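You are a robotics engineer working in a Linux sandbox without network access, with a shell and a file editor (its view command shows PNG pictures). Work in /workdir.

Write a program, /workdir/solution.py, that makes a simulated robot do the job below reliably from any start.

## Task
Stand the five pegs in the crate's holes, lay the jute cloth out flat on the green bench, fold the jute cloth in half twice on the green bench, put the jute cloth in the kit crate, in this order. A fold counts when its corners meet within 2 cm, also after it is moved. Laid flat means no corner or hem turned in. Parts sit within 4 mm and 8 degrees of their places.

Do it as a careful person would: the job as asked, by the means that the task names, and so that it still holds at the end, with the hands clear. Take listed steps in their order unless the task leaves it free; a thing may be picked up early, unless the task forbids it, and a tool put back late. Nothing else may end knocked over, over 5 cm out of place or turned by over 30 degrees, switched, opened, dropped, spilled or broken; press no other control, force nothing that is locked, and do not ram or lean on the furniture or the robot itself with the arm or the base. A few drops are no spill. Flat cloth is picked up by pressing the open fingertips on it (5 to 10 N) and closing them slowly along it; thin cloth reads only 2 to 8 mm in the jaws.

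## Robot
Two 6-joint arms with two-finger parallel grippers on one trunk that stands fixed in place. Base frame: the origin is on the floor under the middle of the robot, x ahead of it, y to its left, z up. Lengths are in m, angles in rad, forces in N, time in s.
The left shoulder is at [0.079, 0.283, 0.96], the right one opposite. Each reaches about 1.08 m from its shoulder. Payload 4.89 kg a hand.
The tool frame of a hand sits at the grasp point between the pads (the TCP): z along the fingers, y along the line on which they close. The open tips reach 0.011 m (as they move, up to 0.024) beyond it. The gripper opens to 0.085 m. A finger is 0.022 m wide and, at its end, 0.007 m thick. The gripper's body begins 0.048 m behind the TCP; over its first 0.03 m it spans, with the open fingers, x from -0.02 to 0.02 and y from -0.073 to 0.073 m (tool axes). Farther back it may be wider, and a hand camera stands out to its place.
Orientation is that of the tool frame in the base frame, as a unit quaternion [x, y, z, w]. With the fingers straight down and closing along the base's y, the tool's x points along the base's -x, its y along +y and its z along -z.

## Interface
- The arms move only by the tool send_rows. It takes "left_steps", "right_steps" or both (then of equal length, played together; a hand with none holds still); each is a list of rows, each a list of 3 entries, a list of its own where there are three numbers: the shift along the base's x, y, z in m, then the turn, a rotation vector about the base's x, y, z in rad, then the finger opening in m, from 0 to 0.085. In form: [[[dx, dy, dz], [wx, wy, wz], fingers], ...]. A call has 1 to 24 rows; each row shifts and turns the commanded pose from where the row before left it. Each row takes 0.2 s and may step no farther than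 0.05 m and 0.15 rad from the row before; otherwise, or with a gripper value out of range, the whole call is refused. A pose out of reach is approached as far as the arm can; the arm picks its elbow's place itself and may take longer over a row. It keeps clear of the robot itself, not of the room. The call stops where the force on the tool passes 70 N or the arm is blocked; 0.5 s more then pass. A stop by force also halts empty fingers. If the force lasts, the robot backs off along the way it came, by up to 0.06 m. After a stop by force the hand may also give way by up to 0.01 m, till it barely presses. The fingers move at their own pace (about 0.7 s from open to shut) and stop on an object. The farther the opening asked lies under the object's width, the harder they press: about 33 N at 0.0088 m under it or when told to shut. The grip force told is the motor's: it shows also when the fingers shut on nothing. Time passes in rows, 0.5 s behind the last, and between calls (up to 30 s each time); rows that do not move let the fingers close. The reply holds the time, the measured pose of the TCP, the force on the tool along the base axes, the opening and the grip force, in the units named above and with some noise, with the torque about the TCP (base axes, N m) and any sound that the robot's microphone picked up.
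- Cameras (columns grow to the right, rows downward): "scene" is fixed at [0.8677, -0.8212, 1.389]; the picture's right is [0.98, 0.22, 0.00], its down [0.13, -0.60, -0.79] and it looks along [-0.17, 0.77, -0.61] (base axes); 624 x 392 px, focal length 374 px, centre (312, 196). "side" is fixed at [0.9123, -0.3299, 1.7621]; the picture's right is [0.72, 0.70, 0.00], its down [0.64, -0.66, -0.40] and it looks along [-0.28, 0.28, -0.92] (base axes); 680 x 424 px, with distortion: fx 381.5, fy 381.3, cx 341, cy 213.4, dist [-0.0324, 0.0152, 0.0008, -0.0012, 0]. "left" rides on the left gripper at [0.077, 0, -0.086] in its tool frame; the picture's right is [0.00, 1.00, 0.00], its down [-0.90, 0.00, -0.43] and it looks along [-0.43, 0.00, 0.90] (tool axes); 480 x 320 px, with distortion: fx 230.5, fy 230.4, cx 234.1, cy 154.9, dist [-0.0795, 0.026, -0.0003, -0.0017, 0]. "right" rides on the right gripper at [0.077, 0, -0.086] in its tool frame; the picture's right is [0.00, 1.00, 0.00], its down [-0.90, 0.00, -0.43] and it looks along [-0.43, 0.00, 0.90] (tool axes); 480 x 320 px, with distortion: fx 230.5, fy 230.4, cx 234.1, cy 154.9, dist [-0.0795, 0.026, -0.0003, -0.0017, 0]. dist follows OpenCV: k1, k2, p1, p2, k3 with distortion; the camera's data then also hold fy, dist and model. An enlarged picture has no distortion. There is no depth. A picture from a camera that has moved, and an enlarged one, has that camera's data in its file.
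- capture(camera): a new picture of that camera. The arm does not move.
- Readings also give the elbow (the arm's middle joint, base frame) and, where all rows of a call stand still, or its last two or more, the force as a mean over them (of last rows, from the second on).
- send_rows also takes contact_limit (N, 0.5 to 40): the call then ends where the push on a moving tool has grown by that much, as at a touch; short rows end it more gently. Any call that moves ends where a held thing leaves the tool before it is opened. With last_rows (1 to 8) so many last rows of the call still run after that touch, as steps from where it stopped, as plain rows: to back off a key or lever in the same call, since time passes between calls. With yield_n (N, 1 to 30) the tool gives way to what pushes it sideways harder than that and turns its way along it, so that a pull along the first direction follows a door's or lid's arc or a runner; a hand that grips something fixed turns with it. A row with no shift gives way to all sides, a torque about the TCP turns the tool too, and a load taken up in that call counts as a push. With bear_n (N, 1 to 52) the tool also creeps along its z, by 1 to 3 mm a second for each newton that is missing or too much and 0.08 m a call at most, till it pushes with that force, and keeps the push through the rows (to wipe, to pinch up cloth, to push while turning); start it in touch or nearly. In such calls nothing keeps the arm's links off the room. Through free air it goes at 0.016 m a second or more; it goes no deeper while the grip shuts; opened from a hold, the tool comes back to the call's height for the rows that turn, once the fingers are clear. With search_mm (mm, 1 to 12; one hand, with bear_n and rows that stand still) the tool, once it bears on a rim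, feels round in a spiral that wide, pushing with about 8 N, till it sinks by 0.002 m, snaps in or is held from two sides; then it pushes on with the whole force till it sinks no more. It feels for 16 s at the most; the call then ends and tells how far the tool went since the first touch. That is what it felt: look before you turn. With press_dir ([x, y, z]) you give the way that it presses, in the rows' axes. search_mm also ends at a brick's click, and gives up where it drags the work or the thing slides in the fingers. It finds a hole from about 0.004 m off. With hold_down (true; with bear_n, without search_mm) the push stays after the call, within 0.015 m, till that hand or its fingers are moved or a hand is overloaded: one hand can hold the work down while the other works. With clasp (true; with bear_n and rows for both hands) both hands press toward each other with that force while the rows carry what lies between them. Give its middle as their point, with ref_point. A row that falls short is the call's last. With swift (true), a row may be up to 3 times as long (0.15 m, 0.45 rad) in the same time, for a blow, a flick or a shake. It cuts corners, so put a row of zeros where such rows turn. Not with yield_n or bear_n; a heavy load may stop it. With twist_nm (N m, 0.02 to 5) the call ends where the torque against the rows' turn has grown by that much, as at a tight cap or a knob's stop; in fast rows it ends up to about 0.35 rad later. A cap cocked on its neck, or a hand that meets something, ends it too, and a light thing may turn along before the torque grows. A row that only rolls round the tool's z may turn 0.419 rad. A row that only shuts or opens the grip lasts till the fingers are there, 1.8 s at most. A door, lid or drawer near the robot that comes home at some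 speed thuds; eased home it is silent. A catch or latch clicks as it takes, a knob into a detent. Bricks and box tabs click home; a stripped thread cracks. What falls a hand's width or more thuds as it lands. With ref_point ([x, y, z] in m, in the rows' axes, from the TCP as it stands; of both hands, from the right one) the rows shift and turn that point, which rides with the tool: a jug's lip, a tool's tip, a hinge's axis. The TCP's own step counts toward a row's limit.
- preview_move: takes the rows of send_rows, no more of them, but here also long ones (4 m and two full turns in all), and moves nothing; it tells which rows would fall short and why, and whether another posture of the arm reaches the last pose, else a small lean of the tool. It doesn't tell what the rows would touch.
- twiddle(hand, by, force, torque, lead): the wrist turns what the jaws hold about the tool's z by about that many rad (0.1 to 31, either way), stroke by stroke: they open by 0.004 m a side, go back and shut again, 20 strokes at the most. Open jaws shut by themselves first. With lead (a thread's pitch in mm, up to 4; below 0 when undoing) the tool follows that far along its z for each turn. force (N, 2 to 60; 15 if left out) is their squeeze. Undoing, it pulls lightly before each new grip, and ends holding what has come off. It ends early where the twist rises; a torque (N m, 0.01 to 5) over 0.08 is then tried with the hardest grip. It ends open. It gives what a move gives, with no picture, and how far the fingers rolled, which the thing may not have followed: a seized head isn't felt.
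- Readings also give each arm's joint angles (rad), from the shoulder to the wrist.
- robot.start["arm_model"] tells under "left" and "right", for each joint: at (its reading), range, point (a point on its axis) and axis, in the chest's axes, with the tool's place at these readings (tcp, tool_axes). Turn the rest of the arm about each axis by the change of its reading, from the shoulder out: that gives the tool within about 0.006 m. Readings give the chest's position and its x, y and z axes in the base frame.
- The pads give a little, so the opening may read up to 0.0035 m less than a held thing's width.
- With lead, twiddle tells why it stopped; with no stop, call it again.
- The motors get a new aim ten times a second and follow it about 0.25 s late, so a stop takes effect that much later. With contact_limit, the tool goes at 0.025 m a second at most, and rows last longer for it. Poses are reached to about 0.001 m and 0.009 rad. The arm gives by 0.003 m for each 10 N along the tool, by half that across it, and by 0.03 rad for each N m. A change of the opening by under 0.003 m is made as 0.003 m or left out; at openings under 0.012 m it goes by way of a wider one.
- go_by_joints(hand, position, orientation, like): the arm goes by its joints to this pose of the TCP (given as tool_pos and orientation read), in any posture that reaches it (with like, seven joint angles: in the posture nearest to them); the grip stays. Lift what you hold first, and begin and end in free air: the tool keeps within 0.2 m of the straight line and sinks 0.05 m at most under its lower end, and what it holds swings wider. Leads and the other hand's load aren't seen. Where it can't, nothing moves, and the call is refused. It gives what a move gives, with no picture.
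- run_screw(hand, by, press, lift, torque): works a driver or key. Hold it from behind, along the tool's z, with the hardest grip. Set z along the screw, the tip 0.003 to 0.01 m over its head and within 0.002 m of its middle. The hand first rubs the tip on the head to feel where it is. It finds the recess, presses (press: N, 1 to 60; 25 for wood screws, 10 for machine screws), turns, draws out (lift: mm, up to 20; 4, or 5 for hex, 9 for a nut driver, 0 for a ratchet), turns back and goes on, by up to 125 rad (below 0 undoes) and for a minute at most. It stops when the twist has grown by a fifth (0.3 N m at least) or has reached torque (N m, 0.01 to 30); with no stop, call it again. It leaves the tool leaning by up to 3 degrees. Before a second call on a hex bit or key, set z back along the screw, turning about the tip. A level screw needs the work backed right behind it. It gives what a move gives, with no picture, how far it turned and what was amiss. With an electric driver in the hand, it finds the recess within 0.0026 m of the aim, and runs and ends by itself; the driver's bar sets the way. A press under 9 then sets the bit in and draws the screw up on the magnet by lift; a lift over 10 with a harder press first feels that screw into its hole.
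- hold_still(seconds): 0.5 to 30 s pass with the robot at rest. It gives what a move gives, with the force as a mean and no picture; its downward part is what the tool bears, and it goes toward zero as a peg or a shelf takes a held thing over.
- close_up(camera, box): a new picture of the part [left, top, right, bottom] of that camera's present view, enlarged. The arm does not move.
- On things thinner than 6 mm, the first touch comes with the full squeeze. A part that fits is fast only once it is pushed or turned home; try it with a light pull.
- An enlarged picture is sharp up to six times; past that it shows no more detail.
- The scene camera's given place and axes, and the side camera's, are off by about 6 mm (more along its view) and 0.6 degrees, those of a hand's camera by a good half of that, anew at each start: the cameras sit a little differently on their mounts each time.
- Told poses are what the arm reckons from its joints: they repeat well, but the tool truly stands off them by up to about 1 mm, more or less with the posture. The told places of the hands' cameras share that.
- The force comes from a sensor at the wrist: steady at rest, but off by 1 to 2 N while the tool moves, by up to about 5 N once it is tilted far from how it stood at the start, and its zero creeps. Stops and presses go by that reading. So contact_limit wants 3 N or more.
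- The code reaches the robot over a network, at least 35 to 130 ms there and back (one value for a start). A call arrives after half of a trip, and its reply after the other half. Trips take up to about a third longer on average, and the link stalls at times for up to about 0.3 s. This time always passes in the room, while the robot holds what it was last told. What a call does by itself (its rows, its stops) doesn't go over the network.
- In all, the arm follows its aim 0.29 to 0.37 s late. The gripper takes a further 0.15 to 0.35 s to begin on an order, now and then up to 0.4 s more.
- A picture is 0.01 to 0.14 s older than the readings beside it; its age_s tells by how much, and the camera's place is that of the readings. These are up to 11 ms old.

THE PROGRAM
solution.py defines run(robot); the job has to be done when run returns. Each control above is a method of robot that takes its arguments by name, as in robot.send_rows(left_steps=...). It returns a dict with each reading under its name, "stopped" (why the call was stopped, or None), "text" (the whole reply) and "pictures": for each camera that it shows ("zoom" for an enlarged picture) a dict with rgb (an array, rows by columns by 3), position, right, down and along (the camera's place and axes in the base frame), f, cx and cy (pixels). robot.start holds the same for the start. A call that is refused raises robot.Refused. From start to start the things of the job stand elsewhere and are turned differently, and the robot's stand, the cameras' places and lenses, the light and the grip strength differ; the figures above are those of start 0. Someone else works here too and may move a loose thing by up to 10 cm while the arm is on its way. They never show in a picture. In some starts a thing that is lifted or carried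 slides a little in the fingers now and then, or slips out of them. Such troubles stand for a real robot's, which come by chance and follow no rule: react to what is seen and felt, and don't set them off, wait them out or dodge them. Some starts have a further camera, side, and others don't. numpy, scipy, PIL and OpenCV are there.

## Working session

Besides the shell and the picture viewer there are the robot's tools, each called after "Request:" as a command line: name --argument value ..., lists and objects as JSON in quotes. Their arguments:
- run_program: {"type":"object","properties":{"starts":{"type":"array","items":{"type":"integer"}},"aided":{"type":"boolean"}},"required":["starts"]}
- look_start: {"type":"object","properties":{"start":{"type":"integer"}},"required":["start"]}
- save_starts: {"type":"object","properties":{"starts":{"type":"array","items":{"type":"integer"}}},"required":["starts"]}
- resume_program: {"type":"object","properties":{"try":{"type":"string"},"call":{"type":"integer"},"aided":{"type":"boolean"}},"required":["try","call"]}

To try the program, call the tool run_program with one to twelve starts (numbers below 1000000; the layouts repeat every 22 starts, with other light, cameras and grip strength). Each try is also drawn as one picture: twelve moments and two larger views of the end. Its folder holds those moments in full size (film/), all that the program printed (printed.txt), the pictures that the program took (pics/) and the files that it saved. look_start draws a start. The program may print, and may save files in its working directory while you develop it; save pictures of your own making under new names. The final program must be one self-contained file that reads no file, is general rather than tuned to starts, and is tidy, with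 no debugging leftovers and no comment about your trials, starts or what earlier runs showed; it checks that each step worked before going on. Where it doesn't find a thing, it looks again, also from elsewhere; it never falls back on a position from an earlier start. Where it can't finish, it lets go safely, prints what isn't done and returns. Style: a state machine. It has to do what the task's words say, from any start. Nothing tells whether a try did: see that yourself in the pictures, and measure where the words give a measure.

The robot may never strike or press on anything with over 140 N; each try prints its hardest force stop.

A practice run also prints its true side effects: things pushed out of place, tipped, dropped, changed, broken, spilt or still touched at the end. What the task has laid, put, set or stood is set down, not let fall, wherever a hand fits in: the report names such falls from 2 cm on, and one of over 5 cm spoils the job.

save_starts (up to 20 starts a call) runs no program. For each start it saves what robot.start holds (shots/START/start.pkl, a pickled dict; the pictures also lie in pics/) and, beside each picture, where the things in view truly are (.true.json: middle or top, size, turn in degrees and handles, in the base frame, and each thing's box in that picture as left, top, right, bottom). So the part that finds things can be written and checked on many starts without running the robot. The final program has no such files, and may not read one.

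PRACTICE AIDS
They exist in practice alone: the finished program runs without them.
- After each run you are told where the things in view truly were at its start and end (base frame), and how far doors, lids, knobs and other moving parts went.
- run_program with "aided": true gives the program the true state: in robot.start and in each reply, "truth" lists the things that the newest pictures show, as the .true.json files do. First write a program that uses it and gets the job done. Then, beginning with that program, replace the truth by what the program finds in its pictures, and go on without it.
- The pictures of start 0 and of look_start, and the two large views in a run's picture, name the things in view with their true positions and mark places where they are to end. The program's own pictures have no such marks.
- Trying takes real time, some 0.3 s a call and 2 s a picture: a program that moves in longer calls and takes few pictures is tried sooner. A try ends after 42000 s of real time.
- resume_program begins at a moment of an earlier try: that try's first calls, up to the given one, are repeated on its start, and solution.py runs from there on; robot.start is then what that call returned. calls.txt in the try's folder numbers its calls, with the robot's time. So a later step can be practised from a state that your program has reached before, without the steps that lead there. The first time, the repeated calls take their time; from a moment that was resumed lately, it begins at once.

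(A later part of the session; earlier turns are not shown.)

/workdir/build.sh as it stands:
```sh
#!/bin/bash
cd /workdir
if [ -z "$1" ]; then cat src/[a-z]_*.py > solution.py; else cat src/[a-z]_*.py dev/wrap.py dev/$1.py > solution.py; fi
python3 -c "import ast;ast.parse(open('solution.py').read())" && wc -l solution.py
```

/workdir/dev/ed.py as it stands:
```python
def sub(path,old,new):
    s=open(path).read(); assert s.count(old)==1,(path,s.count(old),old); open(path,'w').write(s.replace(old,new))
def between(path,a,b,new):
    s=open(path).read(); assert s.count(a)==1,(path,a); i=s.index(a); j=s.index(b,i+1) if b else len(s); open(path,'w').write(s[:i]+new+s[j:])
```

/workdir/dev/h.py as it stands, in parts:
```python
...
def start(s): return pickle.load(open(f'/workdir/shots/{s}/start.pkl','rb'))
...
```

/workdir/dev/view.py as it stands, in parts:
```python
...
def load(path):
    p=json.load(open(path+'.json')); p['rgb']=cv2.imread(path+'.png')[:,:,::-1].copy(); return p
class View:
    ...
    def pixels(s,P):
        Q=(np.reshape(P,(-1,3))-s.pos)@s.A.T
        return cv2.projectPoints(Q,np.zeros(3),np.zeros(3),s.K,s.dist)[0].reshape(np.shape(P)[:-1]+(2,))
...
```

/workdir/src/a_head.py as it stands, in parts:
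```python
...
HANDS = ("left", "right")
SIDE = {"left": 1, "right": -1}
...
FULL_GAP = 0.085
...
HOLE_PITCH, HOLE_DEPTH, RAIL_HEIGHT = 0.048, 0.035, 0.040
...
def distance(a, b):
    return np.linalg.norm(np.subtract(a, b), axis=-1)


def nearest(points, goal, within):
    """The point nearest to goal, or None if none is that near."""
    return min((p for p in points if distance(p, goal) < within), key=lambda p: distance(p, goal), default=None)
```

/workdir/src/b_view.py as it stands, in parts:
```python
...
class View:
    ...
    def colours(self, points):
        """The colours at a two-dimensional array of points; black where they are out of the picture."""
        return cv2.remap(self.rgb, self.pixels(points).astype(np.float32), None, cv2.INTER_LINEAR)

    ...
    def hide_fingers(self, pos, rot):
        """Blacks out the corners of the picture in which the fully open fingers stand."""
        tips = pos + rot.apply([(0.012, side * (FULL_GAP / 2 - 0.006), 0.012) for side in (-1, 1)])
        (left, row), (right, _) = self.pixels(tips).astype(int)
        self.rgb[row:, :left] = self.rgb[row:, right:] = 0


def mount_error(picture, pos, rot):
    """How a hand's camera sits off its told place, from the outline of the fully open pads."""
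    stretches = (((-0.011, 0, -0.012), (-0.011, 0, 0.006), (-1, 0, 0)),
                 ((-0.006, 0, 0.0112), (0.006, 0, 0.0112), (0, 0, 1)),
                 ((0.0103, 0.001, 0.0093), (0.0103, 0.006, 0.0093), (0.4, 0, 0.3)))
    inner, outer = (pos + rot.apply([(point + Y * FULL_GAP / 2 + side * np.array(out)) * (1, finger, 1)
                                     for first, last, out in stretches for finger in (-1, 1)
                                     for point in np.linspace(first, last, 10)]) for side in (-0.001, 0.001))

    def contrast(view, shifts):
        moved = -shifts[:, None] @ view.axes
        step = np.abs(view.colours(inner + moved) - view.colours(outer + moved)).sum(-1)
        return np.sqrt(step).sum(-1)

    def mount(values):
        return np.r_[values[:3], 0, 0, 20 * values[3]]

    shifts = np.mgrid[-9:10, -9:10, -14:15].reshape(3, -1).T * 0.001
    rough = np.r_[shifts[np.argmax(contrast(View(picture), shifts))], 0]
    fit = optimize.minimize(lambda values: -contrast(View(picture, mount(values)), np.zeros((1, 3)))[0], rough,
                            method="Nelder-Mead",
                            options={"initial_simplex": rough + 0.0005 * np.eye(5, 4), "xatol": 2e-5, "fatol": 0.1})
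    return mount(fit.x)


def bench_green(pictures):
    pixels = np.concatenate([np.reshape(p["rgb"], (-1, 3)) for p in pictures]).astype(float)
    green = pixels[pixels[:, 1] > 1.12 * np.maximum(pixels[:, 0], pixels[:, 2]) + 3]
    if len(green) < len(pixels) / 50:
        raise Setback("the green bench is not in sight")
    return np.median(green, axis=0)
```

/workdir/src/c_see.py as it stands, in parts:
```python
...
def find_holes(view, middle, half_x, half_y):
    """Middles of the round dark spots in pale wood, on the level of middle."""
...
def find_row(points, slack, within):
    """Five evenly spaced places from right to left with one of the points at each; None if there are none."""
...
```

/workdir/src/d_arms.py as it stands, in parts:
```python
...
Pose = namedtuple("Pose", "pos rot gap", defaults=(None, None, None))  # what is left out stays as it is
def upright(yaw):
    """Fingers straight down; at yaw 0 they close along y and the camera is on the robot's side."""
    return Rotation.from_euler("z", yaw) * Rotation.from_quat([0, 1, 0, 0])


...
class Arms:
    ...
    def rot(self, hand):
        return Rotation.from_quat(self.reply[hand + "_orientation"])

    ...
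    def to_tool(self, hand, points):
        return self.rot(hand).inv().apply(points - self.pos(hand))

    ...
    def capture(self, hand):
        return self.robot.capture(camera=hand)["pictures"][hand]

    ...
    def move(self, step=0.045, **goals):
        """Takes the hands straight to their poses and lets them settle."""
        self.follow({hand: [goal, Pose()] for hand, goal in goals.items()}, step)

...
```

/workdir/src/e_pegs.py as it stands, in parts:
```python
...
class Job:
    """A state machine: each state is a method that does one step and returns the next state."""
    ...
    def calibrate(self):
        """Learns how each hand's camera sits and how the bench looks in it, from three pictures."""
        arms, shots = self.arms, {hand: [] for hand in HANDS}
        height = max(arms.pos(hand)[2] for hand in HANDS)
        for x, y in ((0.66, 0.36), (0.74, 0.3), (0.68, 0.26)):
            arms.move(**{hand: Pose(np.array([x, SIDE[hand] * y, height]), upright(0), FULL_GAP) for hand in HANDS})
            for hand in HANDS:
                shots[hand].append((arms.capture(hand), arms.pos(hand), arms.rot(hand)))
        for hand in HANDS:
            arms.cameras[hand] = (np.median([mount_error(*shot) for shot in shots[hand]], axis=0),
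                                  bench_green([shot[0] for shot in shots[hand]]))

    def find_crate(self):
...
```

```bash
cd /workdir && python3 - <<'E'
import json,glob,numpy as np
for d in ['runs/076_start223/','runs/076_start220/','runs/076_start230/']:
    print(d)
    for l in open(d+'log.jsonl'):
        j=json.loads(l)
        if j.get('tag')=='survey': print(j['top'],j['front'],j['holes'][0],j['cams']['right'])
        if j.get('tag')=='feel' and j['force']<6: 
            t=np.array(j['tip']); print(' feel',j['n'],j['r'],j['force'],t[1],'lean',np.round((t[0]-t[1])[:2]*1000,1),j['F'],j['T'],[p for p in j['pegs'] if np.hypot(p[0]-t[1][0],p[1]-t[1][1])<0.01])
        if j.get('tag')=='see_peg': 
            t=np.array(j['peg']); print(' see ',j['n'],t[1],'lean',np.round((t[0]-t[1])[:2]*1000,1),j['level'],[p for p in j['pegs'] if np.hypot(p[0]-t[1][0],p[1]-t[1][1])<0.01])
for f in sorted(glob.glob('runs/076_start223/pics/*_right.json'))[:16]:
    j=json.load(open(f)); print(f[-14:],np.round(j['position'],4),np.round(j['along'],3))
E
```

```text
runs/076_start223/
0.7396157801682646 0.5852710134277577 [0.6762, -0.4669, 0.7796] [0.0014, 0.0012, -0.0047, 0.0, 0.0, 0.0054, 87.0, 114.0, 80.0]
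 see  36 [ 0.676  -0.3771  0.8048] lean [ 0.1 -0.5] None [[0.675, -0.377, 0.858, 0]]
 see  38 [ 0.676  -0.4529  0.7915] lean [0.2 0.6] None [[0.676, -0.452, 0.845, 1]]
 feel 40 True 4 [ 0.6759 -0.4538  0.7794] lean [0.  0.6] [-0.1, -0.7, 1.0] [0.12, 0.0, 0.08] [[0.675, -0.453, 0.833, 1]]
 see  41 [ 0.6751 -0.4535  0.7796] lean [0.8 0.3] 0.7796157801682648 [[0.675, -0.453, 0.833, 1]]
 feel 43 True 5 [ 0.6757 -0.466   0.7447] lean [ 0.  -0.1] [-0.5, -0.4, 1.0] [0.08, -0.03, 0.01] [[0.676, -0.466, 0.798, 1]]
 see  65 [ 0.6759 -0.3299  0.8047] lean [ 0.6 -0.2] None [[0.676, -0.33, 0.858, 0]]
 see  67 [ 0.6745 -0.4044  0.7912] lean [0.5 0.6] None [[0.675, -0.404, 0.844, 0]]
 feel 69 True 4 [ 0.6761 -0.4047  0.7798] lean [-0.2  0.2] [-0.6, -0.7, 0.3] [0.12, -0.09, 0.08] [[0.676, -0.404, 0.833, 1]]
 see  70 [ 0.6773 -0.4045  0.7796] lean [-1.4  0. ] 0.779615780168265 [[0.676, -0.404, 0.833, 1]]
 feel 72 True 5 [ 0.6761 -0.4178  0.7446] lean [-0.4 -0.5] [-0.4, 0.0, 0.8] [0.05, -0.05, -0.01] [[0.676, -0.418, 0.798, 0]]
 see  94 [ 0.6766 -0.2808  0.8055] lean [-0.5  0.1] None [[0.676, -0.281, 0.859, 1]]
 see  96 [ 0.6752 -0.3569  0.7907] lean [ 0.1 -0.3] None [[0.675, -0.357, 0.844, 1]]
 feel 98 True 4 [ 0.6752 -0.3568  0.7796] lean [ 0.1 -0.3] [-0.8, -0.6, 0.9] [0.12, -0.02, 0.06] [[0.675, -0.357, 0.833, 1]]
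 see  99 [ 0.6753 -0.3568  0.7796] lean [ 0.  -0.3] 0.7796157801682647 [[0.675, -0.357, 0.833, 1]]
 feel 101 True 5 [ 0.6757 -0.3697  0.7447] lean [ 0.2 -0.3] [-0.4, 0.3, 1.0] [0.03, 0.06, -0.04] [[0.675, -0.37, 0.798, 0]]
 see  123 [ 0.6761 -0.2328  0.8048] lean [0. 0.] None [[0.676, -0.232, 0.858, 0]]
 see  125 [ 0.6753 -0.3088  0.7911] lean [ 0.2 -0.1] None [[0.676, -0.309, 0.844, 0]]
 feel 127 True 4 [ 0.6752 -0.3085  0.7795] lean [ 0.  -0.1] [-0.3, -0.5, 1.3] [0.08, 0.04, 0.04] [[0.676, -0.308, 0.833, 0]]
 see  128 [ 0.6756 -0.3088  0.7796] lean [-0.4  0.2] 0.7796157801682653 [[0.675, -0.308, 0.833, 0]]
 feel 130 True 5 [ 0.6751 -0.3214  0.7448] lean [ 0.2 -0.7] [-0.5, -0.6, 1.5] [0.09, -0.03, 0.06] [[0.676, -0.321, 0.798, 0]]
 see  152 [ 0.6762 -0.1849  0.8046] lean [-0.2  0.2] None [[0.676, -0.184, 0.858, 1]]
 see  154 [ 0.6752 -0.2611  0.7913] lean [-0.2  0.1] None [[0.675, -0.261, 0.844, 1]]
 feel 156 True 4 [ 0.6766 -0.2607  0.78  ] lean [ 0.  -0.5] [-0.6, -0.2, 0.7] [0.07, -0.03, 0.02] [[0.676, -0.261, 0.833, 1]]
 see  157 [ 0.677  -0.2609  0.7796] lean [-0.4 -0.3] 0.779615780168265 [[0.676, -0.261, 0.833, 1]]
 feel 159 True 5 [ 0.6755 -0.2742  0.7446] lean [-0.4 -0.4] [0.0, -0.7, 0.6] [0.12, -0.03, 0.06] [[0.675, -0.274, 0.798, 1]]
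runs/076_start220/
0.7385202369835696 0.5853571341390564 [0.6769, -0.4661, 0.7785] [-0.0026, 0.0006, 0.0018, 0.0, 0.0, -0.0003, 61.0, 89.0, 64.0]
 see  36 [ 0.6735 -0.3763  0.8024] lean [2.7 0.5] None [[0.673, -0.376, 0.857, 1]]
 see  38 [ 0.6772 -0.4527  0.79  ] lean [0.7 0.3] None [[0.676, -0.452, 0.845, 0]]
 feel 40 True 4 [ 0.6768 -0.4531  0.7784] lean [-0.6  0. ] [-2.1, -0.3, 0.8] [0.02, -0.17, 0.06] [[0.675, -0.453, 0.833, 1]]
 see  41 [ 0.6768 -0.453   0.7785] lean [-0.6 -0.1] 0.7785202369835678 [[0.675, -0.453, 0.833, 1]]
 feel 43 True 5 [ 0.676  -0.4657  0.7435] lean [0.5 0.2] [-2.0, -0.6, 0.0] [0.02, -0.19, 0.07] [[0.675, -0.465, 0.798, 0]]
 see  65 [ 0.676  -0.3284  0.8033] lean [0.4 0.8] None [[0.677, -0.328, 0.857, 1]]
 see  67 [ 0.6768 -0.4051  0.7907] lean [0.1 0.5] None [[0.677, -0.405, 0.844, 1]]
 feel 69 True 4 [ 0.6762 -0.4048  0.7793] lean [-0.2 -0.4] [-2.1, -0.5, 0.0] [0.03, -0.17, 0.03] [[0.676, -0.405, 0.833, 1]]
 see  70 [ 0.6779 -0.4049  0.7785] lean [-1.9 -0.3] 0.7785202369835674 [[0.676, -0.405, 0.833, 1]]
 feel 72 True 5 [ 0.6762 -0.4183  0.7439] lean [0.3 0.5] [-1.9, -0.5, -0.2] [0.0, -0.21, 0.07] [[0.676, -0.418, 0.798, 1]]
 see  94 [ 0.6756 -0.2803  0.8038] lean [-0.1  0. ] None [[0.676, -0.28, 0.858, 0]]
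 see  96 [ 0.6769 -0.3567  0.7902] lean [ 0.1 -0.1] None [[0.678, -0.356, 0.844, 0]]
 feel 98 True 4 [ 0.6759 -0.3569  0.7793] lean [0.3 0.6] [-2.5, -0.7, -0.4] [0.03, -0.26, 0.07] [[0.677, -0.356, 0.833, 0]]
 see  99 [ 0.6777 -0.3566  0.7785] lean [-1.5  0.3] 0.7785202369835672 [[0.677, -0.356, 0.833, 0]]
 feel 101 True 5 [ 0.6767 -0.37    0.7433] lean [-0.1 -0.4] [-2.2, -0.7, -0.2] [0.03, -0.27, 0.1] [[0.676, -0.37, 0.798, 1]]
 see  123 [ 0.6741 -0.2325  0.8031] lean [0.2 0.1] None [[0.675, -0.232, 0.857, 1]]
 see  125 [ 0.6768 -0.3085  0.7904] lean [0.3 0.3] None [[0.678, -0.308, 0.844, 1]]
 feel 127 True 4 [ 0.6762 -0.3094  0.7796] lean [0.3 0.3] [-1.7, -0.8, -0.3] [0.03, -0.22, 0.09] [[0.677, -0.309, 0.833, 1]]
 see  128 [ 0.6784 -0.3091  0.7785] lean [-1.9  0. ] 0.7785202369835673 [[0.677, -0.309, 0.833, 1]]
 feel 130 True 5 [ 0.6764 -0.3228  0.7436] lean [-0.1 -0.1] [-2.2, -0.4, 0.1] [0.01, -0.26, 0.07] [[0.676, -0.323, 0.798, 0]]
 see  152 [ 0.6747 -0.1845  0.8035] lean [ 0.7 -0.2] None [[0.675, -0.184, 0.857, 1]]
 see  154 [ 0.6765 -0.2613  0.79  ] lean [-0.2  0. ] None [[0.677, -0.261, 0.844, 1]]
 feel 156 True 4 [ 0.677  -0.2615  0.7797] lean [-0.2 -0.2] [-2.2, -0.9, -0.3] [0.04, -0.25, 0.11] [[0.677, -0.261, 0.833, 1]]
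 see  157 [ 0.679  -0.2618  0.7785] lean [-2.2  0.1] 0.7785202369835672 [[0.677, -0.261, 0.833, 1]]
 feel 159 True 5 [ 0.6764 -0.274   0.7432] lean [ 0.3 -0.3] [-1.7, -0.8, 0.0] [0.03, -0.22, 0.07] [[0.676, -0.274, 0.798, 1]]
runs/076_start230/
0.7397802903120687 0.5844561218404054 [0.6763, -0.4648, 0.7798] [0.0032, -0.0023, 0.0027, 0.0, 0.0, -0.003, 96.0, 127.0, 89.0]
 see  36 [ 0.6755 -0.3736  0.805 ] lean [-0.2  0. ] None [[0.675, -0.374, 0.858, 0]]
 see  38 [ 0.6786 -0.4528  0.792 ] lean [-0.3 -0.3] None [[0.678, -0.453, 0.844, 0]]
 feel 40 True 4 [ 0.6775 -0.4537  0.7805] lean [0.2 0.7] [-2.6, 1.8, 1.5] [-0.13, -0.16, -0.2] [[0.677, -0.453, 0.833, 1]]
 see  41 [ 0.6786 -0.4538  0.7798] lean [-0.9  0.8] 0.7797802903120694 [[0.677, -0.453, 0.833, 1]]
 feel 43 True 5 [ 0.6774 -0.4663  0.7448] lean [0.2 0.3] [-2.5, 0.5, 0.2] [-0.05, -0.25, -0.1] [[0.676, -0.466, 0.798, 1]]
 see  65 [ 0.6762 -0.327   0.806 ] lean [-1.4  0.2] None [[0.675, -0.327, 0.859, 0]]
 see  67 [ 0.6774 -0.4053  0.7914] lean [ 0.4 -0.2] None [[0.677, -0.405, 0.844, 1]]
 feel 69 True 4 [ 0.6765 -0.4055  0.78  ] lean [0.3 0.7] [-2.1, 1.5, 0.8] [-0.15, -0.2, -0.19] [[0.676, -0.405, 0.833, 1]]
 see  70 [ 0.677  -0.4054  0.7798] lean [-0.2  0.6] 0.7797802903120686 [[0.676, -0.405, 0.833, 1]]
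 feel 72 True 5 [ 0.6766 -0.4176  0.745 ] lean [-0.1 -0.2] [-2.9, 1.6, 1.4] [-0.15, -0.26, -0.2] [[0.675, -0.418, 0.798, 1]]
 see  94 [ 0.6742 -0.2793  0.805 ] lean [-0.1 -0.3] None [[0.674, -0.279, 0.858, 1]]
 see  96 [ 0.6768 -0.3564  0.7916] lean [0.3 0.9] None [[0.677, -0.356, 0.844, 1]]
 feel 98 True 4 [ 0.6763 -0.3569  0.7805] lean [-0.4 -0.2] [-2.3, 1.1, 0.6] [-0.09, -0.23, -0.16] [[0.676, -0.357, 0.833, 0]]
 see  99 [ 0.6774 -0.357   0.7798] lean [-1.5 -0.1] 0.779780290312069 [[0.676, -0.357, 0.833, 0]]
 feel 101 True 5 [ 0.6766 -0.3704  0.7448] lean [-1.1  0.2] [-2.6, 1.1, 1.7] [-0.07, -0.15, -0.16] [[0.676, -0.37, 0.798, 1]]
 see  123 [ 0.6741 -0.231   0.8054] lean [-0.4 -0.2] None [[0.674, -0.231, 0.858, 1]]
 see  125 [ 0.6768 -0.3087  0.7913] lean [0.  0.3] None [[0.676, -0.309, 0.844, 0]]
 feel 127 True 4 [ 0.6761 -0.3088  0.7804] lean [0.  0.2] [-2.4, 1.4, 1.1] [-0.13, -0.15, -0.19] [[0.675, -0.309, 0.833, 0]]
 see  128 [ 0.6769 -0.3087  0.7798] lean [-0.8  0.1] 0.7797802903120691 [[0.675, -0.309, 0.833, 0]]
 feel 130 True 5 [ 0.6769 -0.3214  0.7448] lean [-0.2  0.4] [-2.6, 1.8, 1.2] [-0.12, -0.21, -0.23] [[0.676, -0.321, 0.798, 0]]
 see  152 [ 0.6734 -0.1833  0.8045] lean [0.1 0.6] None [[0.674, -0.183, 0.857, 1]]
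 see  154 [ 0.6776 -0.2601  0.7913] lean [-0.2  0.6] None [[0.678, -0.26, 0.844, 1]]
 feel 156 True 4 [ 0.6757 -0.2605  0.7802] lean [ 0.2 -0.3] [-2.0, 1.8, 1.0] [-0.15, -0.16, -0.22] [[0.676, -0.261, 0.833, 1]]
 see  157 [ 0.6772 -0.2606  0.7798] lean [-1.3 -0.2] 0.7797802903120695 [[0.676, -0.261, 0.833, 1]]
 feel 159 True 5 [ 0.6768 -0.2741  0.7447] lean [0.1 0.5] [-2.2, 1.7, 1.5] [-0.14, -0.14, -0.23] [[0.676, -0.274, 0.798, 1]]
000_right.json [ 0.5297 -0.1647  1.0708] [ 0.43  -0.001 -0.903]
003_right.json [ 0.5822 -0.3596  1.1192] [ 0.43  -0.001 -0.903]
006_right.json [ 0.6626 -0.2995  1.1185] [ 0.43  -0.001 -0.903]
010_right.json [ 0.6018 -0.2607  1.1181] [ 0.433 -0.002 -0.902]
012_right.json [ 0.6022 -0.2593  1.1293] [ 0.432 -0.002 -0.902]
014_right.json [ 0.6383 -0.3713  1.0679] [ 0.433 -0.001 -0.902]
015_right.json [ 0.6383 -0.3712  1.0678] [ 0.433 -0.001 -0.902]
018_right.json [ 0.6236 -0.25    1.0476] [ 0.092 -0.004 -0.996]
020_right.json [ 0.6392 -0.372   1.0678] [ 0.43   0.003 -0.903]
034_right.json [ 0.735  -0.2153  0.8747] [ 0.001  0.975 -0.221]
042_right.json [ 0.5495 -0.3764  0.8615] [ 0.974 -0.006 -0.228]
044_right.json [ 0.5496 -0.452   0.8478] [ 0.974 -0.006 -0.225]
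048_right.json [ 0.5495 -0.4526  0.8356] [ 0.974 -0.006 -0.224]
055_right.json [ 0.6389 -0.3716  1.067 ] [ 0.433  0.003 -0.901]
070_right.json [ 0.7349 -0.2162  0.8758] [ 0.003  0.974 -0.225]
078_right.json [ 0.5514 -0.3291  0.8608] [ 0.974 -0.006 -0.226]
```

```bash
cd /workdir && ./build.sh >/dev/null && cat > dev/off.py <<'E'
import json,glob,sys,numpy as np
from PIL import Image
sys.path.insert(0,'/workdir')
import importlib.util
src=''.join(open(f).read() for f in sorted(glob.glob('/workdir/src/[a-z]_*.py')))
exec(src)
def load(f):
    j=json.load(open(f)); j['rgb']=np.array(Image.open(f[:-5]+'.png').convert('RGB')); return j
import pickle
_s=pickle.load(open('/workdir/shots/0/start.pkl','rb')); _p=_s['pictures']['right']; _R=Rotation.from_quat(_s['right_orientation'])
CA=_R.inv().apply([_p['right'],_p['down'],_p['along']]); CP=_R.inv().apply(np.array(_p['position'])-_s['right_tool_pos'])
def pose(j):
    A=np.array([j['right'],j['down'],j['along']]); rot=Rotation.from_matrix(A.T@CA); return np.array(j['position'])-rot.apply(CP),rot
E
cat > dev/o1.py <<'E'
from off import *
np.set_printoptions(suppress=True,precision=4,linewidth=160)
for d in sys.argv[1:]:
    fs=sorted(glob.glob(d+'/pics/*_right.json'))[1:]
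    P=[load(f) for f in fs[:6]]
    ms=[mount_error(p,*pose(p)) for p in P[:5]]
    print(d); 
    for m in ms: print('  ',m*1000)
    m=np.median(ms[:3],axis=0); g=bench_green(P[:3])
    depth=0.35
    for p in P[3:6]:
        v=View(p,m,g); v.hide_fingers(*pose(p))
        H=find_holes(v,v.pos+(0.1,0,-depth),0.2,0.35)
        row=find_row(H,0.35,0.003)
        r=v.pos+(row-v.pos)*HOLE_PITCH/distance(row[0],row[1]); depth=0.29
        print('  ',len(H),r.mean(0),[round(distance(nearest(H,q,1),q)*1000,2) for q in row])
E
cd dev && python3 o1.py ../runs/075_start223 ../runs/076_start223 ../runs/075_start220 ../runs/076_start220 ../runs/075_start230 ../runs/076_start230; cat ../runs/075_start223/pics/014_right.json
```

```text
../runs/075_start223
   [ 1.4459  1.7898 -4.3869  0.      0.      2.1853]
   [ 1.405   1.5296 -4.5832  0.      0.      3.6462]
   [ 1.4827  1.7754 -4.4924  0.      0.      3.005 ]
   [ 1.4644  1.7425 -4.4591  0.      0.      2.3464]
   [ 0.4244  0.8016 -8.0568  0.      0.      4.1889]
   5 [ 0.6765 -0.3711  0.7806] [np.float64(0.09), np.float64(0.1), np.float64(0.12), np.float64(0.03), np.float64(0.06)]
   6 [ 0.677  -0.371   0.7795] [np.float64(0.19), np.float64(0.19), np.float64(0.14), np.float64(0.05), np.float64(0.1)]
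   5 [ 0.6769 -0.371   0.7795] [np.float64(0.18), np.float64(0.18), np.float64(0.14), np.float64(0.09), np.float64(0.12)]
../runs/076_start223
   [ 1.4829  1.8163 -4.4549  0.      0.      2.4617]
   [ 1.4435  1.5074 -4.6261  0.      0.      4.0353]
   [ 1.4584  1.7802 -4.458   0.      0.      2.5994]
   [ 1.5105  1.7897 -4.4389  0.      0.      3.3696]
   [ 0.7246  1.677  -6.2626  0.      0.     -5.1169]
   5 [ 0.6767 -0.3714  0.7804] [np.float64(0.11), np.float64(0.06), np.float64(0.13), np.float64(0.05), np.float64(0.11)]
   6 [ 0.6775 -0.3712  0.7797] [np.float64(0.07), np.float64(0.0), np.float64(0.1), np.float64(0.09), np.float64(0.12)]
   5 [ 0.6775 -0.3711  0.7797] [np.float64(0.09), np.float64(0.01), np.float64(0.15), np.float64(0.05), np.float64(0.12)]
../runs/075_start220
   [-2.4621  0.9873  2.0113  0.      0.     -2.7135]
   [-2.6037  0.6459  2.0116  0.      0.     -5.5012]
   [-2.4865  0.5212  2.0462  0.      0.     -2.7332]
   [-2.4317  0.5397  1.9672  0.      0.     -1.737 ]
   [-1.0511 -0.3399 -3.9305  0.      0.     -5.2644]
   6 [ 0.6771 -0.3701  0.7781] [np.float64(0.02), np.float64(0.02), np.float64(0.11), np.float64(0.09), np.float64(0.02)]
   5 [ 0.6769 -0.3703  0.7786] [np.float64(0.14), np.float64(0.13), np.float64(0.07), np.float64(0.07), np.float64(0.11)]
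   5 [ 0.6769 -0.3703  0.7785] [np.float64(0.14), np.float64(0.11), np.float64(0.09), np.float64(0.06), np.float64(0.11)]
../runs/076_start220
   [-2.4621  0.9873  2.0113  0.      0.     -2.7135]
   [-2.6037  0.6459  2.0116  0.      0.     -5.5012]
   [-2.446   0.5205  1.9881  0.      0.     -2.279 ]
   [-2.4692  0.5321  1.9731  0.      0.     -2.1722]
   [-1.0229 -0.362  -3.7552  0.      0.     -4.4438]
   5 [ 0.6772 -0.3701  0.7779] [np.float64(0.07), np.float64(0.05), np.float64(0.11), np.float64(0.08), np.float64(0.0)]
   5 [ 0.677  -0.3701  0.7784] [np.float64(0.03), np.float64(0.06), np.float64(0.04), np.float64(0.15), np.float64(0.09)]
   5 [ 0.677  -0.3702  0.7784] [np.float64(0.01), np.float64(0.04), np.float64(0.05), np.float64(0.19), np.float64(0.11)]
../runs/075_start230
   [-9.4425  9.0527  9.2144  0.      0.     -9.2863]
   [ 3.2228 -2.1997  2.5562  0.      0.     -6.6721]
   [ 3.3609 -2.4174  2.5197  0.      0.     -2.2076]
   [ 3.3099 -2.4277  2.3371  0.      0.     -2.9623]
   [ 0.9044 -4.2475 -4.9916  0.      0.     -4.994 ]
   5 [ 0.6765 -0.3686  0.7777] [np.float64(0.14), np.float64(0.17), np.float64(0.05), np.float64(0.06), np.float64(0.02)]
   5 [ 0.6759 -0.369   0.7799] [np.float64(0.19), np.float64(0.14), np.float64(0.19), np.float64(0.06), np.float64(0.11)]
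   5 [ 0.6759 -0.3691  0.7798] [np.float64(0.18), np.float64(0.14), np.float64(0.16), np.float64(0.1), np.float64(0.13)]
../runs/076_start230
   [ -9.4756   9.3198   9.4001   0.       0.     -13.3899]
   [ 3.2337 -2.1949  2.4911  0.      0.     -6.6751]
   [ 3.3936 -2.4296  2.4454  0.      0.     -2.0164]
   [ 3.3292 -2.3936  2.402   0.      0.     -3.0746]
   [ 0.9666 -4.0529 -4.5295  0.      0.     -7.4079]
   5 [ 0.6763 -0.3687  0.7782] [np.float64(0.09), np.float64(0.01), np.float64(0.18), np.float64(0.06), np.float64(0.12)]
   5 [ 0.6759 -0.369   0.7802] [np.float64(0.14), np.float64(0.13), np.float64(0.09), np.float64(0.1), np.float64(0.08)]
   5 [ 0.6759 -0.3691  0.78  ] [np.float64(0.14), np.float64(0.13), np.float64(0.12), np.float64(0.08), np.float64(0.08)]
{"position": [0.6358, -0.3721, 1.0713], "right": [0.0007, 1.0, -0.0004], "down": [0.9016, -0.0004, 0.4325], "along": [0.4325, -0.0007, -0.9016], "f": 230.5, "cx": 234.1, "cy": 154.9, "fy": 230.4, "dist": [-0.0795, 0.026, -0.0003, -0.0017, 0], "model": "radial", "age_s": 0.026}
```

```bash
cd /workdir/dev && cat > o2.py <<'E'
from off import *
np.set_printoptions(suppress=True,precision=2,linewidth=160)
rng=np.random.default_rng(0)
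d='../runs/075_start223'
P=[load(f) for f in sorted(glob.glob(d+'/pics/*_right.json'))[1:4]]
for p in P:
    pos,rot=pose(p)
    print([ (mount_error(p,pos+rng.normal(0,0.0003,3),Rotation.from_rotvec(rng.normal(0,0.001,3))*rot)[[0,2]]*1000).round(1).tolist() for _ in range(10)])
np.set_printoptions(suppress=True,precision=4,linewidth=160)
for d in sorted(glob.glob('../runs/075_*')):
    print(d)
    J=[json.load(open(f)) for f in sorted(glob.glob(d+'/pics/*_right.json'))]
    print('  over rail',J[5]['position'])
    if d[-3:] in('220','230'):
        for f,j in zip(sorted(glob.glob(d+'/pics/*_right.json')),J):
            if j['along'][0]>0.9: print('   ',f[-14:],j['position'],j['along'])
E
python3 o2.py
```

```text
[[1.4, -4.6], [-0.3, -10.5], [1.4, -4.4], [1.8, -4.4], [1.5, -4.1], [1.4, -4.5], [1.4, -4.8], [-0.4, -10.7], [-0.1, -10.8], [-1.1, -13.7]]
[[1.0, -5.0], [1.7, -4.6], [1.1, -5.1], [2.0, -4.7], [1.6, -4.9], [1.8, -4.6], [1.2, -4.2], [1.0, -4.9], [1.5, -4.8], [1.2, -4.9]]
[[1.7, -4.5], [1.5, -4.5], [1.9, -4.5], [1.9, -4.8], [1.3, -3.8], [1.5, -4.4], [1.4, -4.1], [1.4, -5.1], [1.7, -4.7], [1.4, -4.1]]
../runs/075_start220
  over rail [0.6387, -0.3696, 1.0661]
    042_right.json [0.5511, -0.376, 0.8601] [0.9741, -0.0002, -0.2262]
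    044_right.json [0.5513, -0.4525, 0.8458] [0.9783, 0.0004, -0.2075]
    048_right.json [0.5521, -0.4526, 0.8349] [0.9781, 0.0005, -0.2079]
    078_right.json [0.5512, -0.328, 0.8592] [0.9744, 0.0027, -0.2251]
    080_right.json [0.5508, -0.4048, 0.8473] [0.9748, -0.0044, -0.2229]
    083_right.json [0.5509, -0.4048, 0.8355] [0.9756, -0.0008, -0.2195]
    087_right.json [0.5501, -0.4174, 0.813] [0.9698, -0.0018, -0.244]
    097_right.json [0.5514, -0.3268, 0.8639] [0.9709, -0.0034, -0.2394]
    100_right.json [0.5549, -0.405, 0.8453] [0.9853, 0.0005, -0.1709]
    103_right.json [0.5551, -0.4042, 0.8371] [0.9873, 0.0016, -0.159]
    132_right.json [0.5519, -0.2804, 0.8594] [0.975, -0.0032, -0.2221]
    134_right.json [0.5544, -0.357, 0.8481] [0.9733, -0.0012, -0.2295]
    138_right.json [0.5531, -0.3571, 0.8362] [0.9749, -0.0001, -0.2229]
    165_right.json [0.5522, -0.2329, 0.8601] [0.9749, 0.0009, -0.2228]
    167_right.json [0.5531, -0.3089, 0.8462] [0.9762, 0.0009, -0.2168]
    171_right.json [0.5535, -0.3098, 0.8364] [0.9745, 0.0018, -0.2243]
    198_right.json [0.5522, -0.1849, 0.8602] [0.9748, -0.0007, -0.2227]
    200_right.json [0.5532, -0.2613, 0.8479] [0.9748, 0.0002, -0.2232]
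    203_right.json [0.553, -0.2621, 0.8365] [0.9749, 0.0001, -0.223]
../runs/075_start221
  over rail [0.6918, -0.4685, 1.0651]
../runs/075_start222
  over rail [0.6404, -0.3687, 1.0666]
../runs/075_start223
  over rail [0.6358, -0.3721, 1.0713]
../runs/075_start224
  over rail [0.6411, -0.3695, 1.0668]
../runs/075_start225
  over rail [0.6392, -0.3693, 1.0669]
../runs/075_start226
  over rail [0.6403, -0.4192, 1.0661]
../runs/075_start227
  over rail [0.6377, -0.3697, 1.0681]
../runs/075_start228
  over rail [0.642, -0.2694, 1.0677]
../runs/075_start229
  over rail [0.6405, -0.3197, 1.0659]
../runs/075_start230
  over rail [0.6384, -0.3686, 1.0652]
    042_right.json [0.5509, -0.3758, 0.8611] [0.9755, 0.0061, -0.2197]
    044_right.json [0.5529, -0.454, 0.8481] [0.9755, 0.007, -0.2198]
    047_right.json [0.552, -0.4542, 0.838] [0.973, 0.0079, -0.2309]
    078_right.json [0.55, -0.3279, 0.8618] [0.9742, 0.0072, -0.2258]
    080_right.json [0.5522, -0.4044, 0.8486] [0.9721, 0.0002, -0.2342]
    084_right.json [0.5521, -0.4064, 0.8382] [0.9721, 0.0088, -0.2341]
    113_right.json [0.549, -0.2804, 0.8609] [0.9743, 0.0049, -0.2256]
    115_right.json [0.553, -0.3575, 0.8473] [0.974, 0.0062, -0.2265]
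    119_right.json [0.5519, -0.3576, 0.8378] [0.9723, 0.0053, -0.2341]
    122_right.json [0.5514, -0.3704, 0.8145] [0.9678, 0.0056, -0.2518]
    132_right.json [0.5495, -0.2797, 0.8645] [0.9694, 0.0063, -0.2456]
    134_right.json [0.5556, -0.3578, 0.847] [0.9844, 0.0074, -0.1758]
    137_right.json [0.5558, -0.3573, 0.8394] [0.9849, 0.0071, -0.1728]
    165_right.json [0.5501, -0.2328, 0.8605] [0.9744, 0.0134, -0.2245]
    167_right.json [0.5556, -0.3093, 0.847] [0.9805, 0.0005, -0.1963]
    171_right.json [0.5548, -0.3104, 0.837] [0.9782, 0.0099, -0.2075]
    198_right.json [0.5495, -0.1856, 0.8608] [0.9753, 0.0089, -0.2206]
    200_right.json [0.5535, -0.2617, 0.847] [0.9768, 0.0105, -0.2139]
    204_right.json [0.5528, -0.2623, 0.8371] [0.9744, 0.0118, -0.2244]
```

```bash
cd /workdir && grep -l "tip is not where" runs/*/printed.txt | tr '\n' ' '; cd dev && cat > o3.py <<'E'
from off import *
stretches = (((-0.011, 0, -0.012), (-0.011, 0, 0.006), (-1, 0, 0)),
                 ((-0.006, 0, 0.0112), (0.006, 0, 0.0112), (0, 0, 1)),
                 ((0.0103, 0.001, 0.0093), (0.0103, 0.006, 0.0093), (0.4, 0, 0.3)))
def pts(pos,rot): return pos + rot.apply([(point + Y * FULL_GAP / 2) * (1, finger, 1) for first, last, out in stretches for finger in (-1, 1) for point in np.linspace(first, last, 10)])
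out=[]
for f,ms in (('../runs/075_start223/pics/003_right.json',([1.45,1.79,-4.4],[-0.3,0,-10.5])),('../runs/075_start223/pics/006_right.json',([1.45,1.79,-4.4],[0.42,0.8,-8.05])),('../runs/075_start230/pics/003_right.json',([3.3,-2.4,2.5],[-9.4,9,9.2]))):
    p=load(f); k=3
    im=cv2.resize(p['rgb'],None,fx=k,fy=k,interpolation=cv2.INTER_CUBIC)
    for m,c in zip(ms,((0,255,255),(255,0,0))):
        v=View(p,np.r_[np.array(m)/1000,0,0,0])
        for q in v.pixels(pts(*pose(p))): cv2.circle(im,tuple(((q+0.5)*k).astype(int).tolist()),1,c,-1)
    out.append(im[330:720])
Image.fromarray(np.vstack(out)).save('../pics/mount.png')
E
python3 o3.py
```

```text
runs/075_start220/printed.txt runs/075_start223/printed.txt runs/075_start230/printed.txt 
```

View /workdir/pics/mount.png

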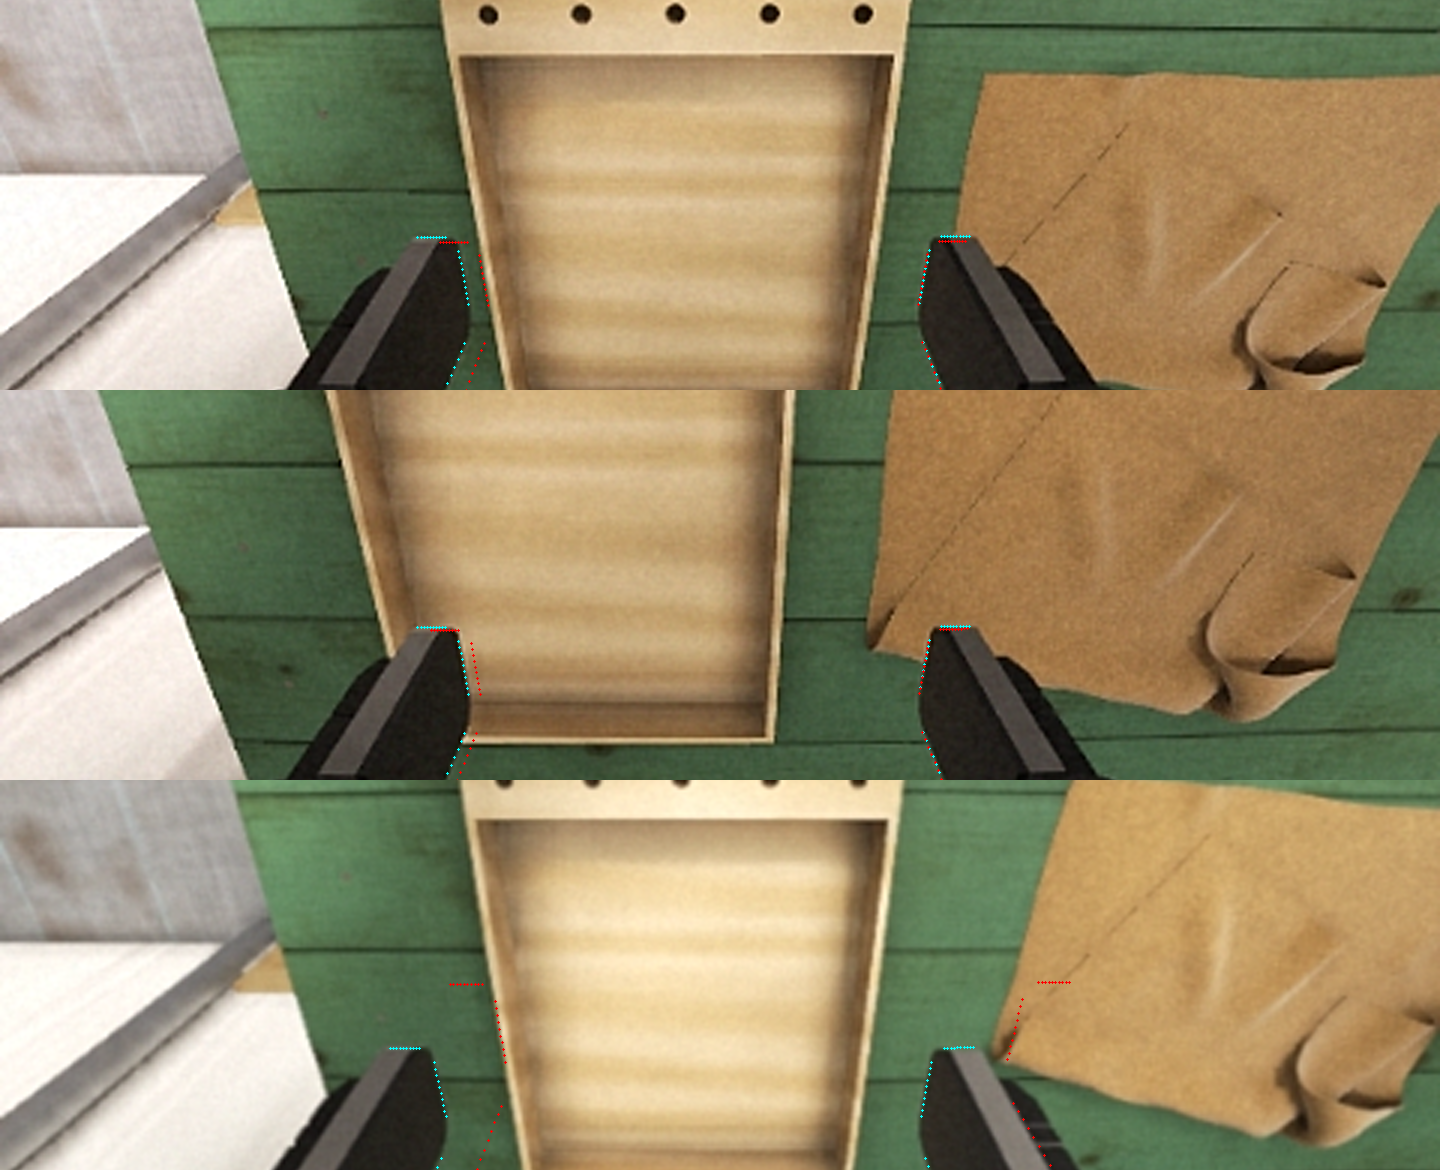

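```bash
cd /workdir && python3 - <<'E'
from PIL import Image
L=[('220',n) for n in ('080','083','087','097')]+[('230',n) for n in ('115','119','122','132')]
ims=[Image.open(f'runs/075_start{s}/pics/{n}_right.png').crop((150,60,330,280)).resize((360,440),Image.LANCZOS) for s,n in L]
W=Image.new('RGB',(1440,880))
for i,m in enumerate(ims): W.paste(m,((i%4)*360,(i//4)*440))
W.save('pics/t220.png')
E
grep -l "tip is not where" runs/*/solution.py | wc -l
```

```text
206
```

View /workdir/pics/t220.png

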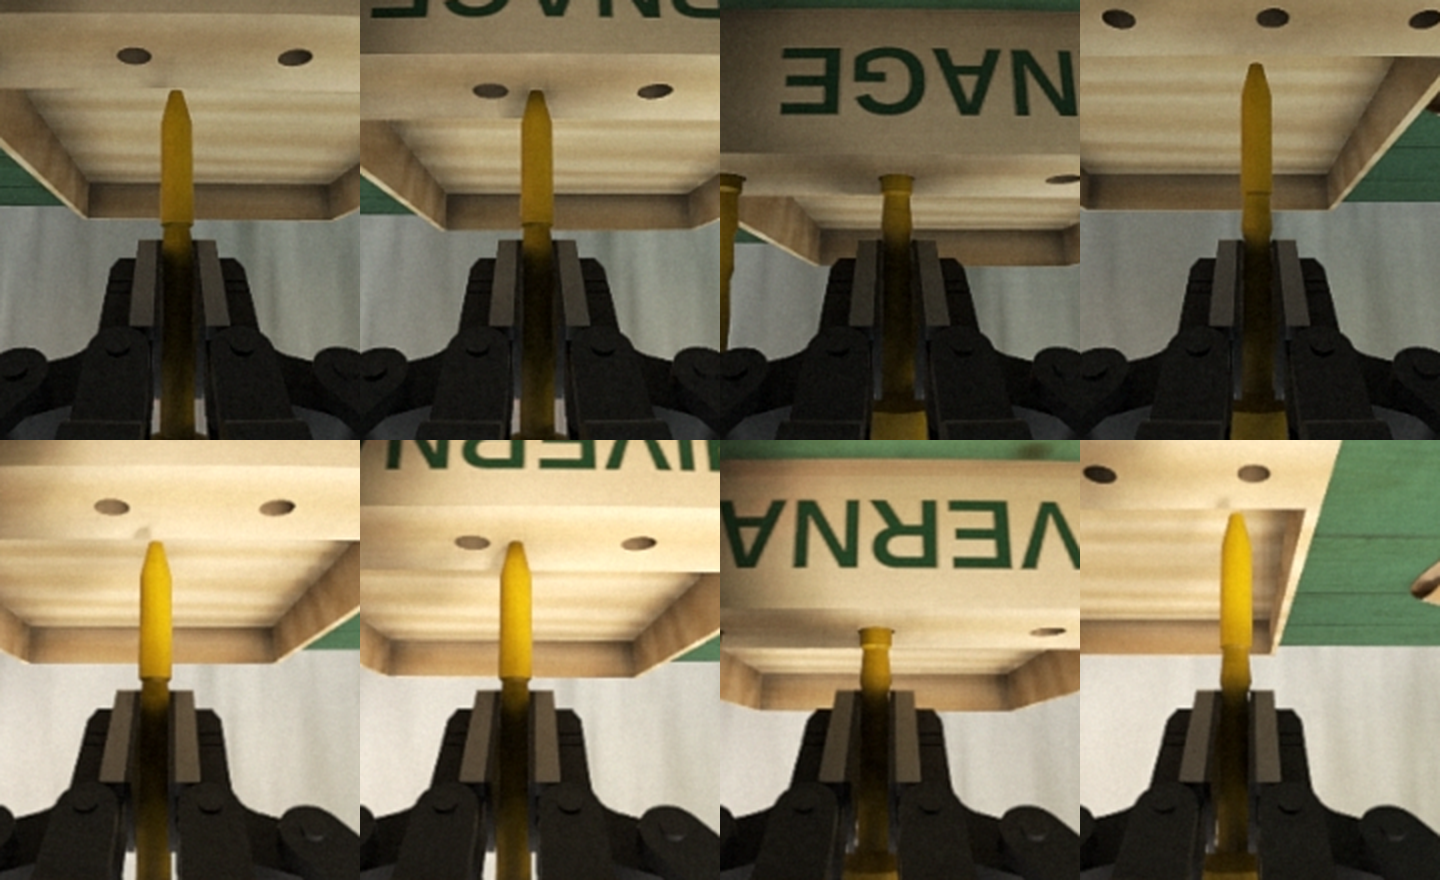

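```bash
cd /workdir && python3 - <<'E'
import sys; sys.path.insert(0,'dev')
from ed import sub,between
between('src/b_view.py','def mount_error(','def bench_green','''def mount_error(shots):
    """How a hand's camera sits off its told place, from the outline of the fully open pads.

    shots lists pictures with the hand's position and orientation; only edges that show in all of them count.
    """
    stretches = (((-0.011, 0, -0.012), (-0.011, 0, 0.006), (-1, 0, 0)),
                 ((-0.006, 0, 0.0112), (0.006, 0, 0.0112), (0, 0, 1)),
                 ((0.0103, 0.001, 0.0093), (0.0103, 0.006, 0.0093), (0.4, 0, 0.3)))
    outlines = [[(point + Y * FULL_GAP / 2 + side * np.array(out)) * (1, finger, 1)
                 for first, last, out in stretches for finger in (-1, 1) for point in np.linspace(first, last, 10)]
                for side in (-0.001, 0.001)]

    def mount(values):
        return np.r_[values[:3], 0, 0, 20 * values[3]]

    def contrast(values, shifts):
        steps = []
        for picture, pos, rot in shots:
            view = View(picture, mount(values))
            inner, outer = (view.colours(pos + rot.apply(line) - shifts[:, None] @ view.axes) for line in outlines)
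            steps.append(np.abs(inner - outer).sum(-1))
        return np.sqrt(np.min(steps, axis=0)).sum(-1)

    shifts = np.mgrid[-9:10, -9:10, -14:15].reshape(3, -1).T * 0.001
    rough = np.r_[shifts[np.argmax(contrast(np.zeros(4), shifts))], 0]
    fit = optimize.minimize(lambda values: -contrast(values, np.zeros((1, 3)))[0], rough, method="Nelder-Mead",
                            options={"initial_simplex": rough + 0.0005 * np.eye(5, 4), "xatol": 2e-5, "fatol": 0.1})
    return mount(fit.x)


''')
sub('src/e_pegs.py','''            arms.cameras[hand] = (np.median([mount_error(*shot) for shot in shots[hand]], axis=0),
                                  bench_green([shot[0] for shot in shots[hand]]))
''','''            arms.cameras[hand] = mount_error(shots[hand]), bench_green([shot[0] for shot in shots[hand]])
''')
E
cd dev && cat > o4.py <<'E'
from off import *
from multiprocessing import Pool
np.set_printoptions(suppress=True,precision=1,linewidth=200)
def one(d):
    rng=np.random.default_rng(0); out=d[-12:]
    for hand in ('left','right'):
        P=[load(f) for f in sorted(glob.glob(d+f'/pics/*_{hand}.json'))[1:7]]
        m=mount_error([(p,*pose(p)) for p in P[:3]])
        M=np.array([mount_error([(p,pose(p)[0]+rng.normal(0,0.0003,3),Rotation.from_rotvec(rng.normal(0,0.001,3))*pose(p)[1]) for p in P[:3]]) for _ in range(8)])
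        out+=f' {hand} {m[[0,1,2,5]]*1000} dev {np.abs(M-m).max(0)[[0,1,2,5]]*1000}'
    g=bench_green(P[:3]); p=P[5]
    v=View(p,m,g); v.hide_fingers(*pose(p))
    row=find_row(find_holes(v,v.pos+(0.1,0,-0.29),0.2,0.35),0.35,0.003)
    r=v.pos+(row-v.pos)*HOLE_PITCH/distance(row[0],row[1])
    return out+f' rail {r.mean(0)*1000}'
for o in Pool(4).map(one,sorted(sys.argv[1:])): print(o)
E
time python3 o4.py ../runs/075_* ../runs/076_*
```

```text
075_start220 left [-1.8  0.4  7.5 -1.2] dev [0.4 0.3 0.4 3.4] right [-2.4  0.9  2.  -1.9] dev [1.5 1.1 3.6 8.2] rail [ 677.  -370.1  778.6]
075_start221 left [-0.5 -0.8  3.  -3.4] dev [2.5 1.9 7.7 7.4] right [-0.5  0.8  1.7 -7.8] dev [0.4 0.5 0.5 8.9] rail [ 727.7 -469.3  778.7]
075_start222 left [ 0.1 -0.6 -4.9 -2.3] dev [0.2 0.4 0.3 4.5] right [ 0.4 -1.4  0.3 -4.4] dev [0.6 0.6 1.8 5.5] rail [ 678.3 -368.5  778.9]
075_start223 left [-2.3  3.4  3.   2.5] dev [0.4 0.4 0.5 3.7] right [ 1.4  1.7 -4.5  2.2] dev [1.5 0.9 4.3 3. ] rail [ 676.9 -371.2  779.5]
075_start224 left [ 1.4  4.2 -5.2 -1.8] dev [1.6 0.4 4.7 4.1] right [ 0.1  2.7  1.4 -7.8] dev [0.2 0.4 0.6 3.8] rail [ 678.7 -370.2  779.2]
075_start225 left [-0.2  2.7  3.3 -2.1] dev [0.3 0.5 0.4 2. ] right [0.3 0.7 1.1 0.5] dev [1.2 0.9 4.1 2.2] rail [ 677.7 -370.1  779.7]
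075_start226 left [-5.7 -2.  -4.4 -7.4] dev [0.4 0.5 1.2 6. ] right [ 0.1 -1.1 -0.  -8. ] dev [0.3 0.2 0.7 2.3] rail [ 679.1 -419.8  778.3]
075_start227 left [0.4 4.5 0.4 3. ] dev [1.5 0.7 4.4 7.4] right [2.7 1.4 2.8 2. ] dev [0.3 0.6 0.7 4.8] rail [ 676.6 -369.7  779.8]
075_start228 left [ 1.2  0.4  2.1 -5.4] dev [0.6 0.5 0.4 6.1] right [-0.6  0.7 -2.4  3.3] dev [1.3 0.7 4.6 6.6] rail [ 679.4 -270.4  778.8]
075_start229 left [-1.5 -1.8  8.8 -0.8] dev [0.3 0.3 1.5 1.1] right [ 0.6  3.2 -7.1  0.1] dev [1.5 1.1 4.7 5.4] rail [ 677.9 -319.7  779.1]
075_start230 left [ 0.5  2.6  0.5 -8. ] dev [0.6 0.5 2.3 5.7] right [ 3.3 -2.2  2.4 -6.2] dev [0.5 0.7 2.  6.9] rail [ 675.8 -369.   779.9]
076_start220 left [-1.8  0.4  7.4 -0.3] dev [0.4 0.3 0.3 4.1] right [-2.5  0.9  1.9 -2.6] dev [1.4 1.1 3.6 9.8] rail [ 677.3 -370.2  778.6]
076_start223 left [-2.3  3.4  2.9  2.2] dev [0.4 0.4 0.4 3. ] right [ 1.5  1.8 -4.4  2.9] dev [1.5 1.  4.4 3.5] rail [ 677.5 -371.1  779.6]
076_start230 left [ 0.5  2.6  0.5 -8.1] dev [0.5 0.4 2.2 6.9] right [ 3.3 -2.2  2.5 -6.1] dev [0.6 0.8 2.  6.8] rail [ 675.9 -369.   780.1]
real	1m16.325s
user	2m7.509s
sys	0m16.162s
```

```bash
cd /workdir && cat > dev/r_cap.py <<'E'
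def run(robot):
    job=Job(robot); A=job.arms
    for x, y in ((0.66, 0.36), (0.74, 0.3), (0.68, 0.26)):
        A.move(**{hand: Pose(np.array([x, SIDE[hand] * y, 1.02]), upright(0), FULL_GAP) for hand in HANDS})
        r=robot.capture(camera='right')
        print(A.reply['right_tool_pos'],A.reply['right_orientation'],r.get('right_tool_pos'),r.get('right_orientation'),np.round(A.to_tool('right',np.array(r['pictures']['right']['position'])),4))
    print(list(r)); print(r['text'][:300])
E
./build.sh r_cap
```

```text
1264 solution.py
```

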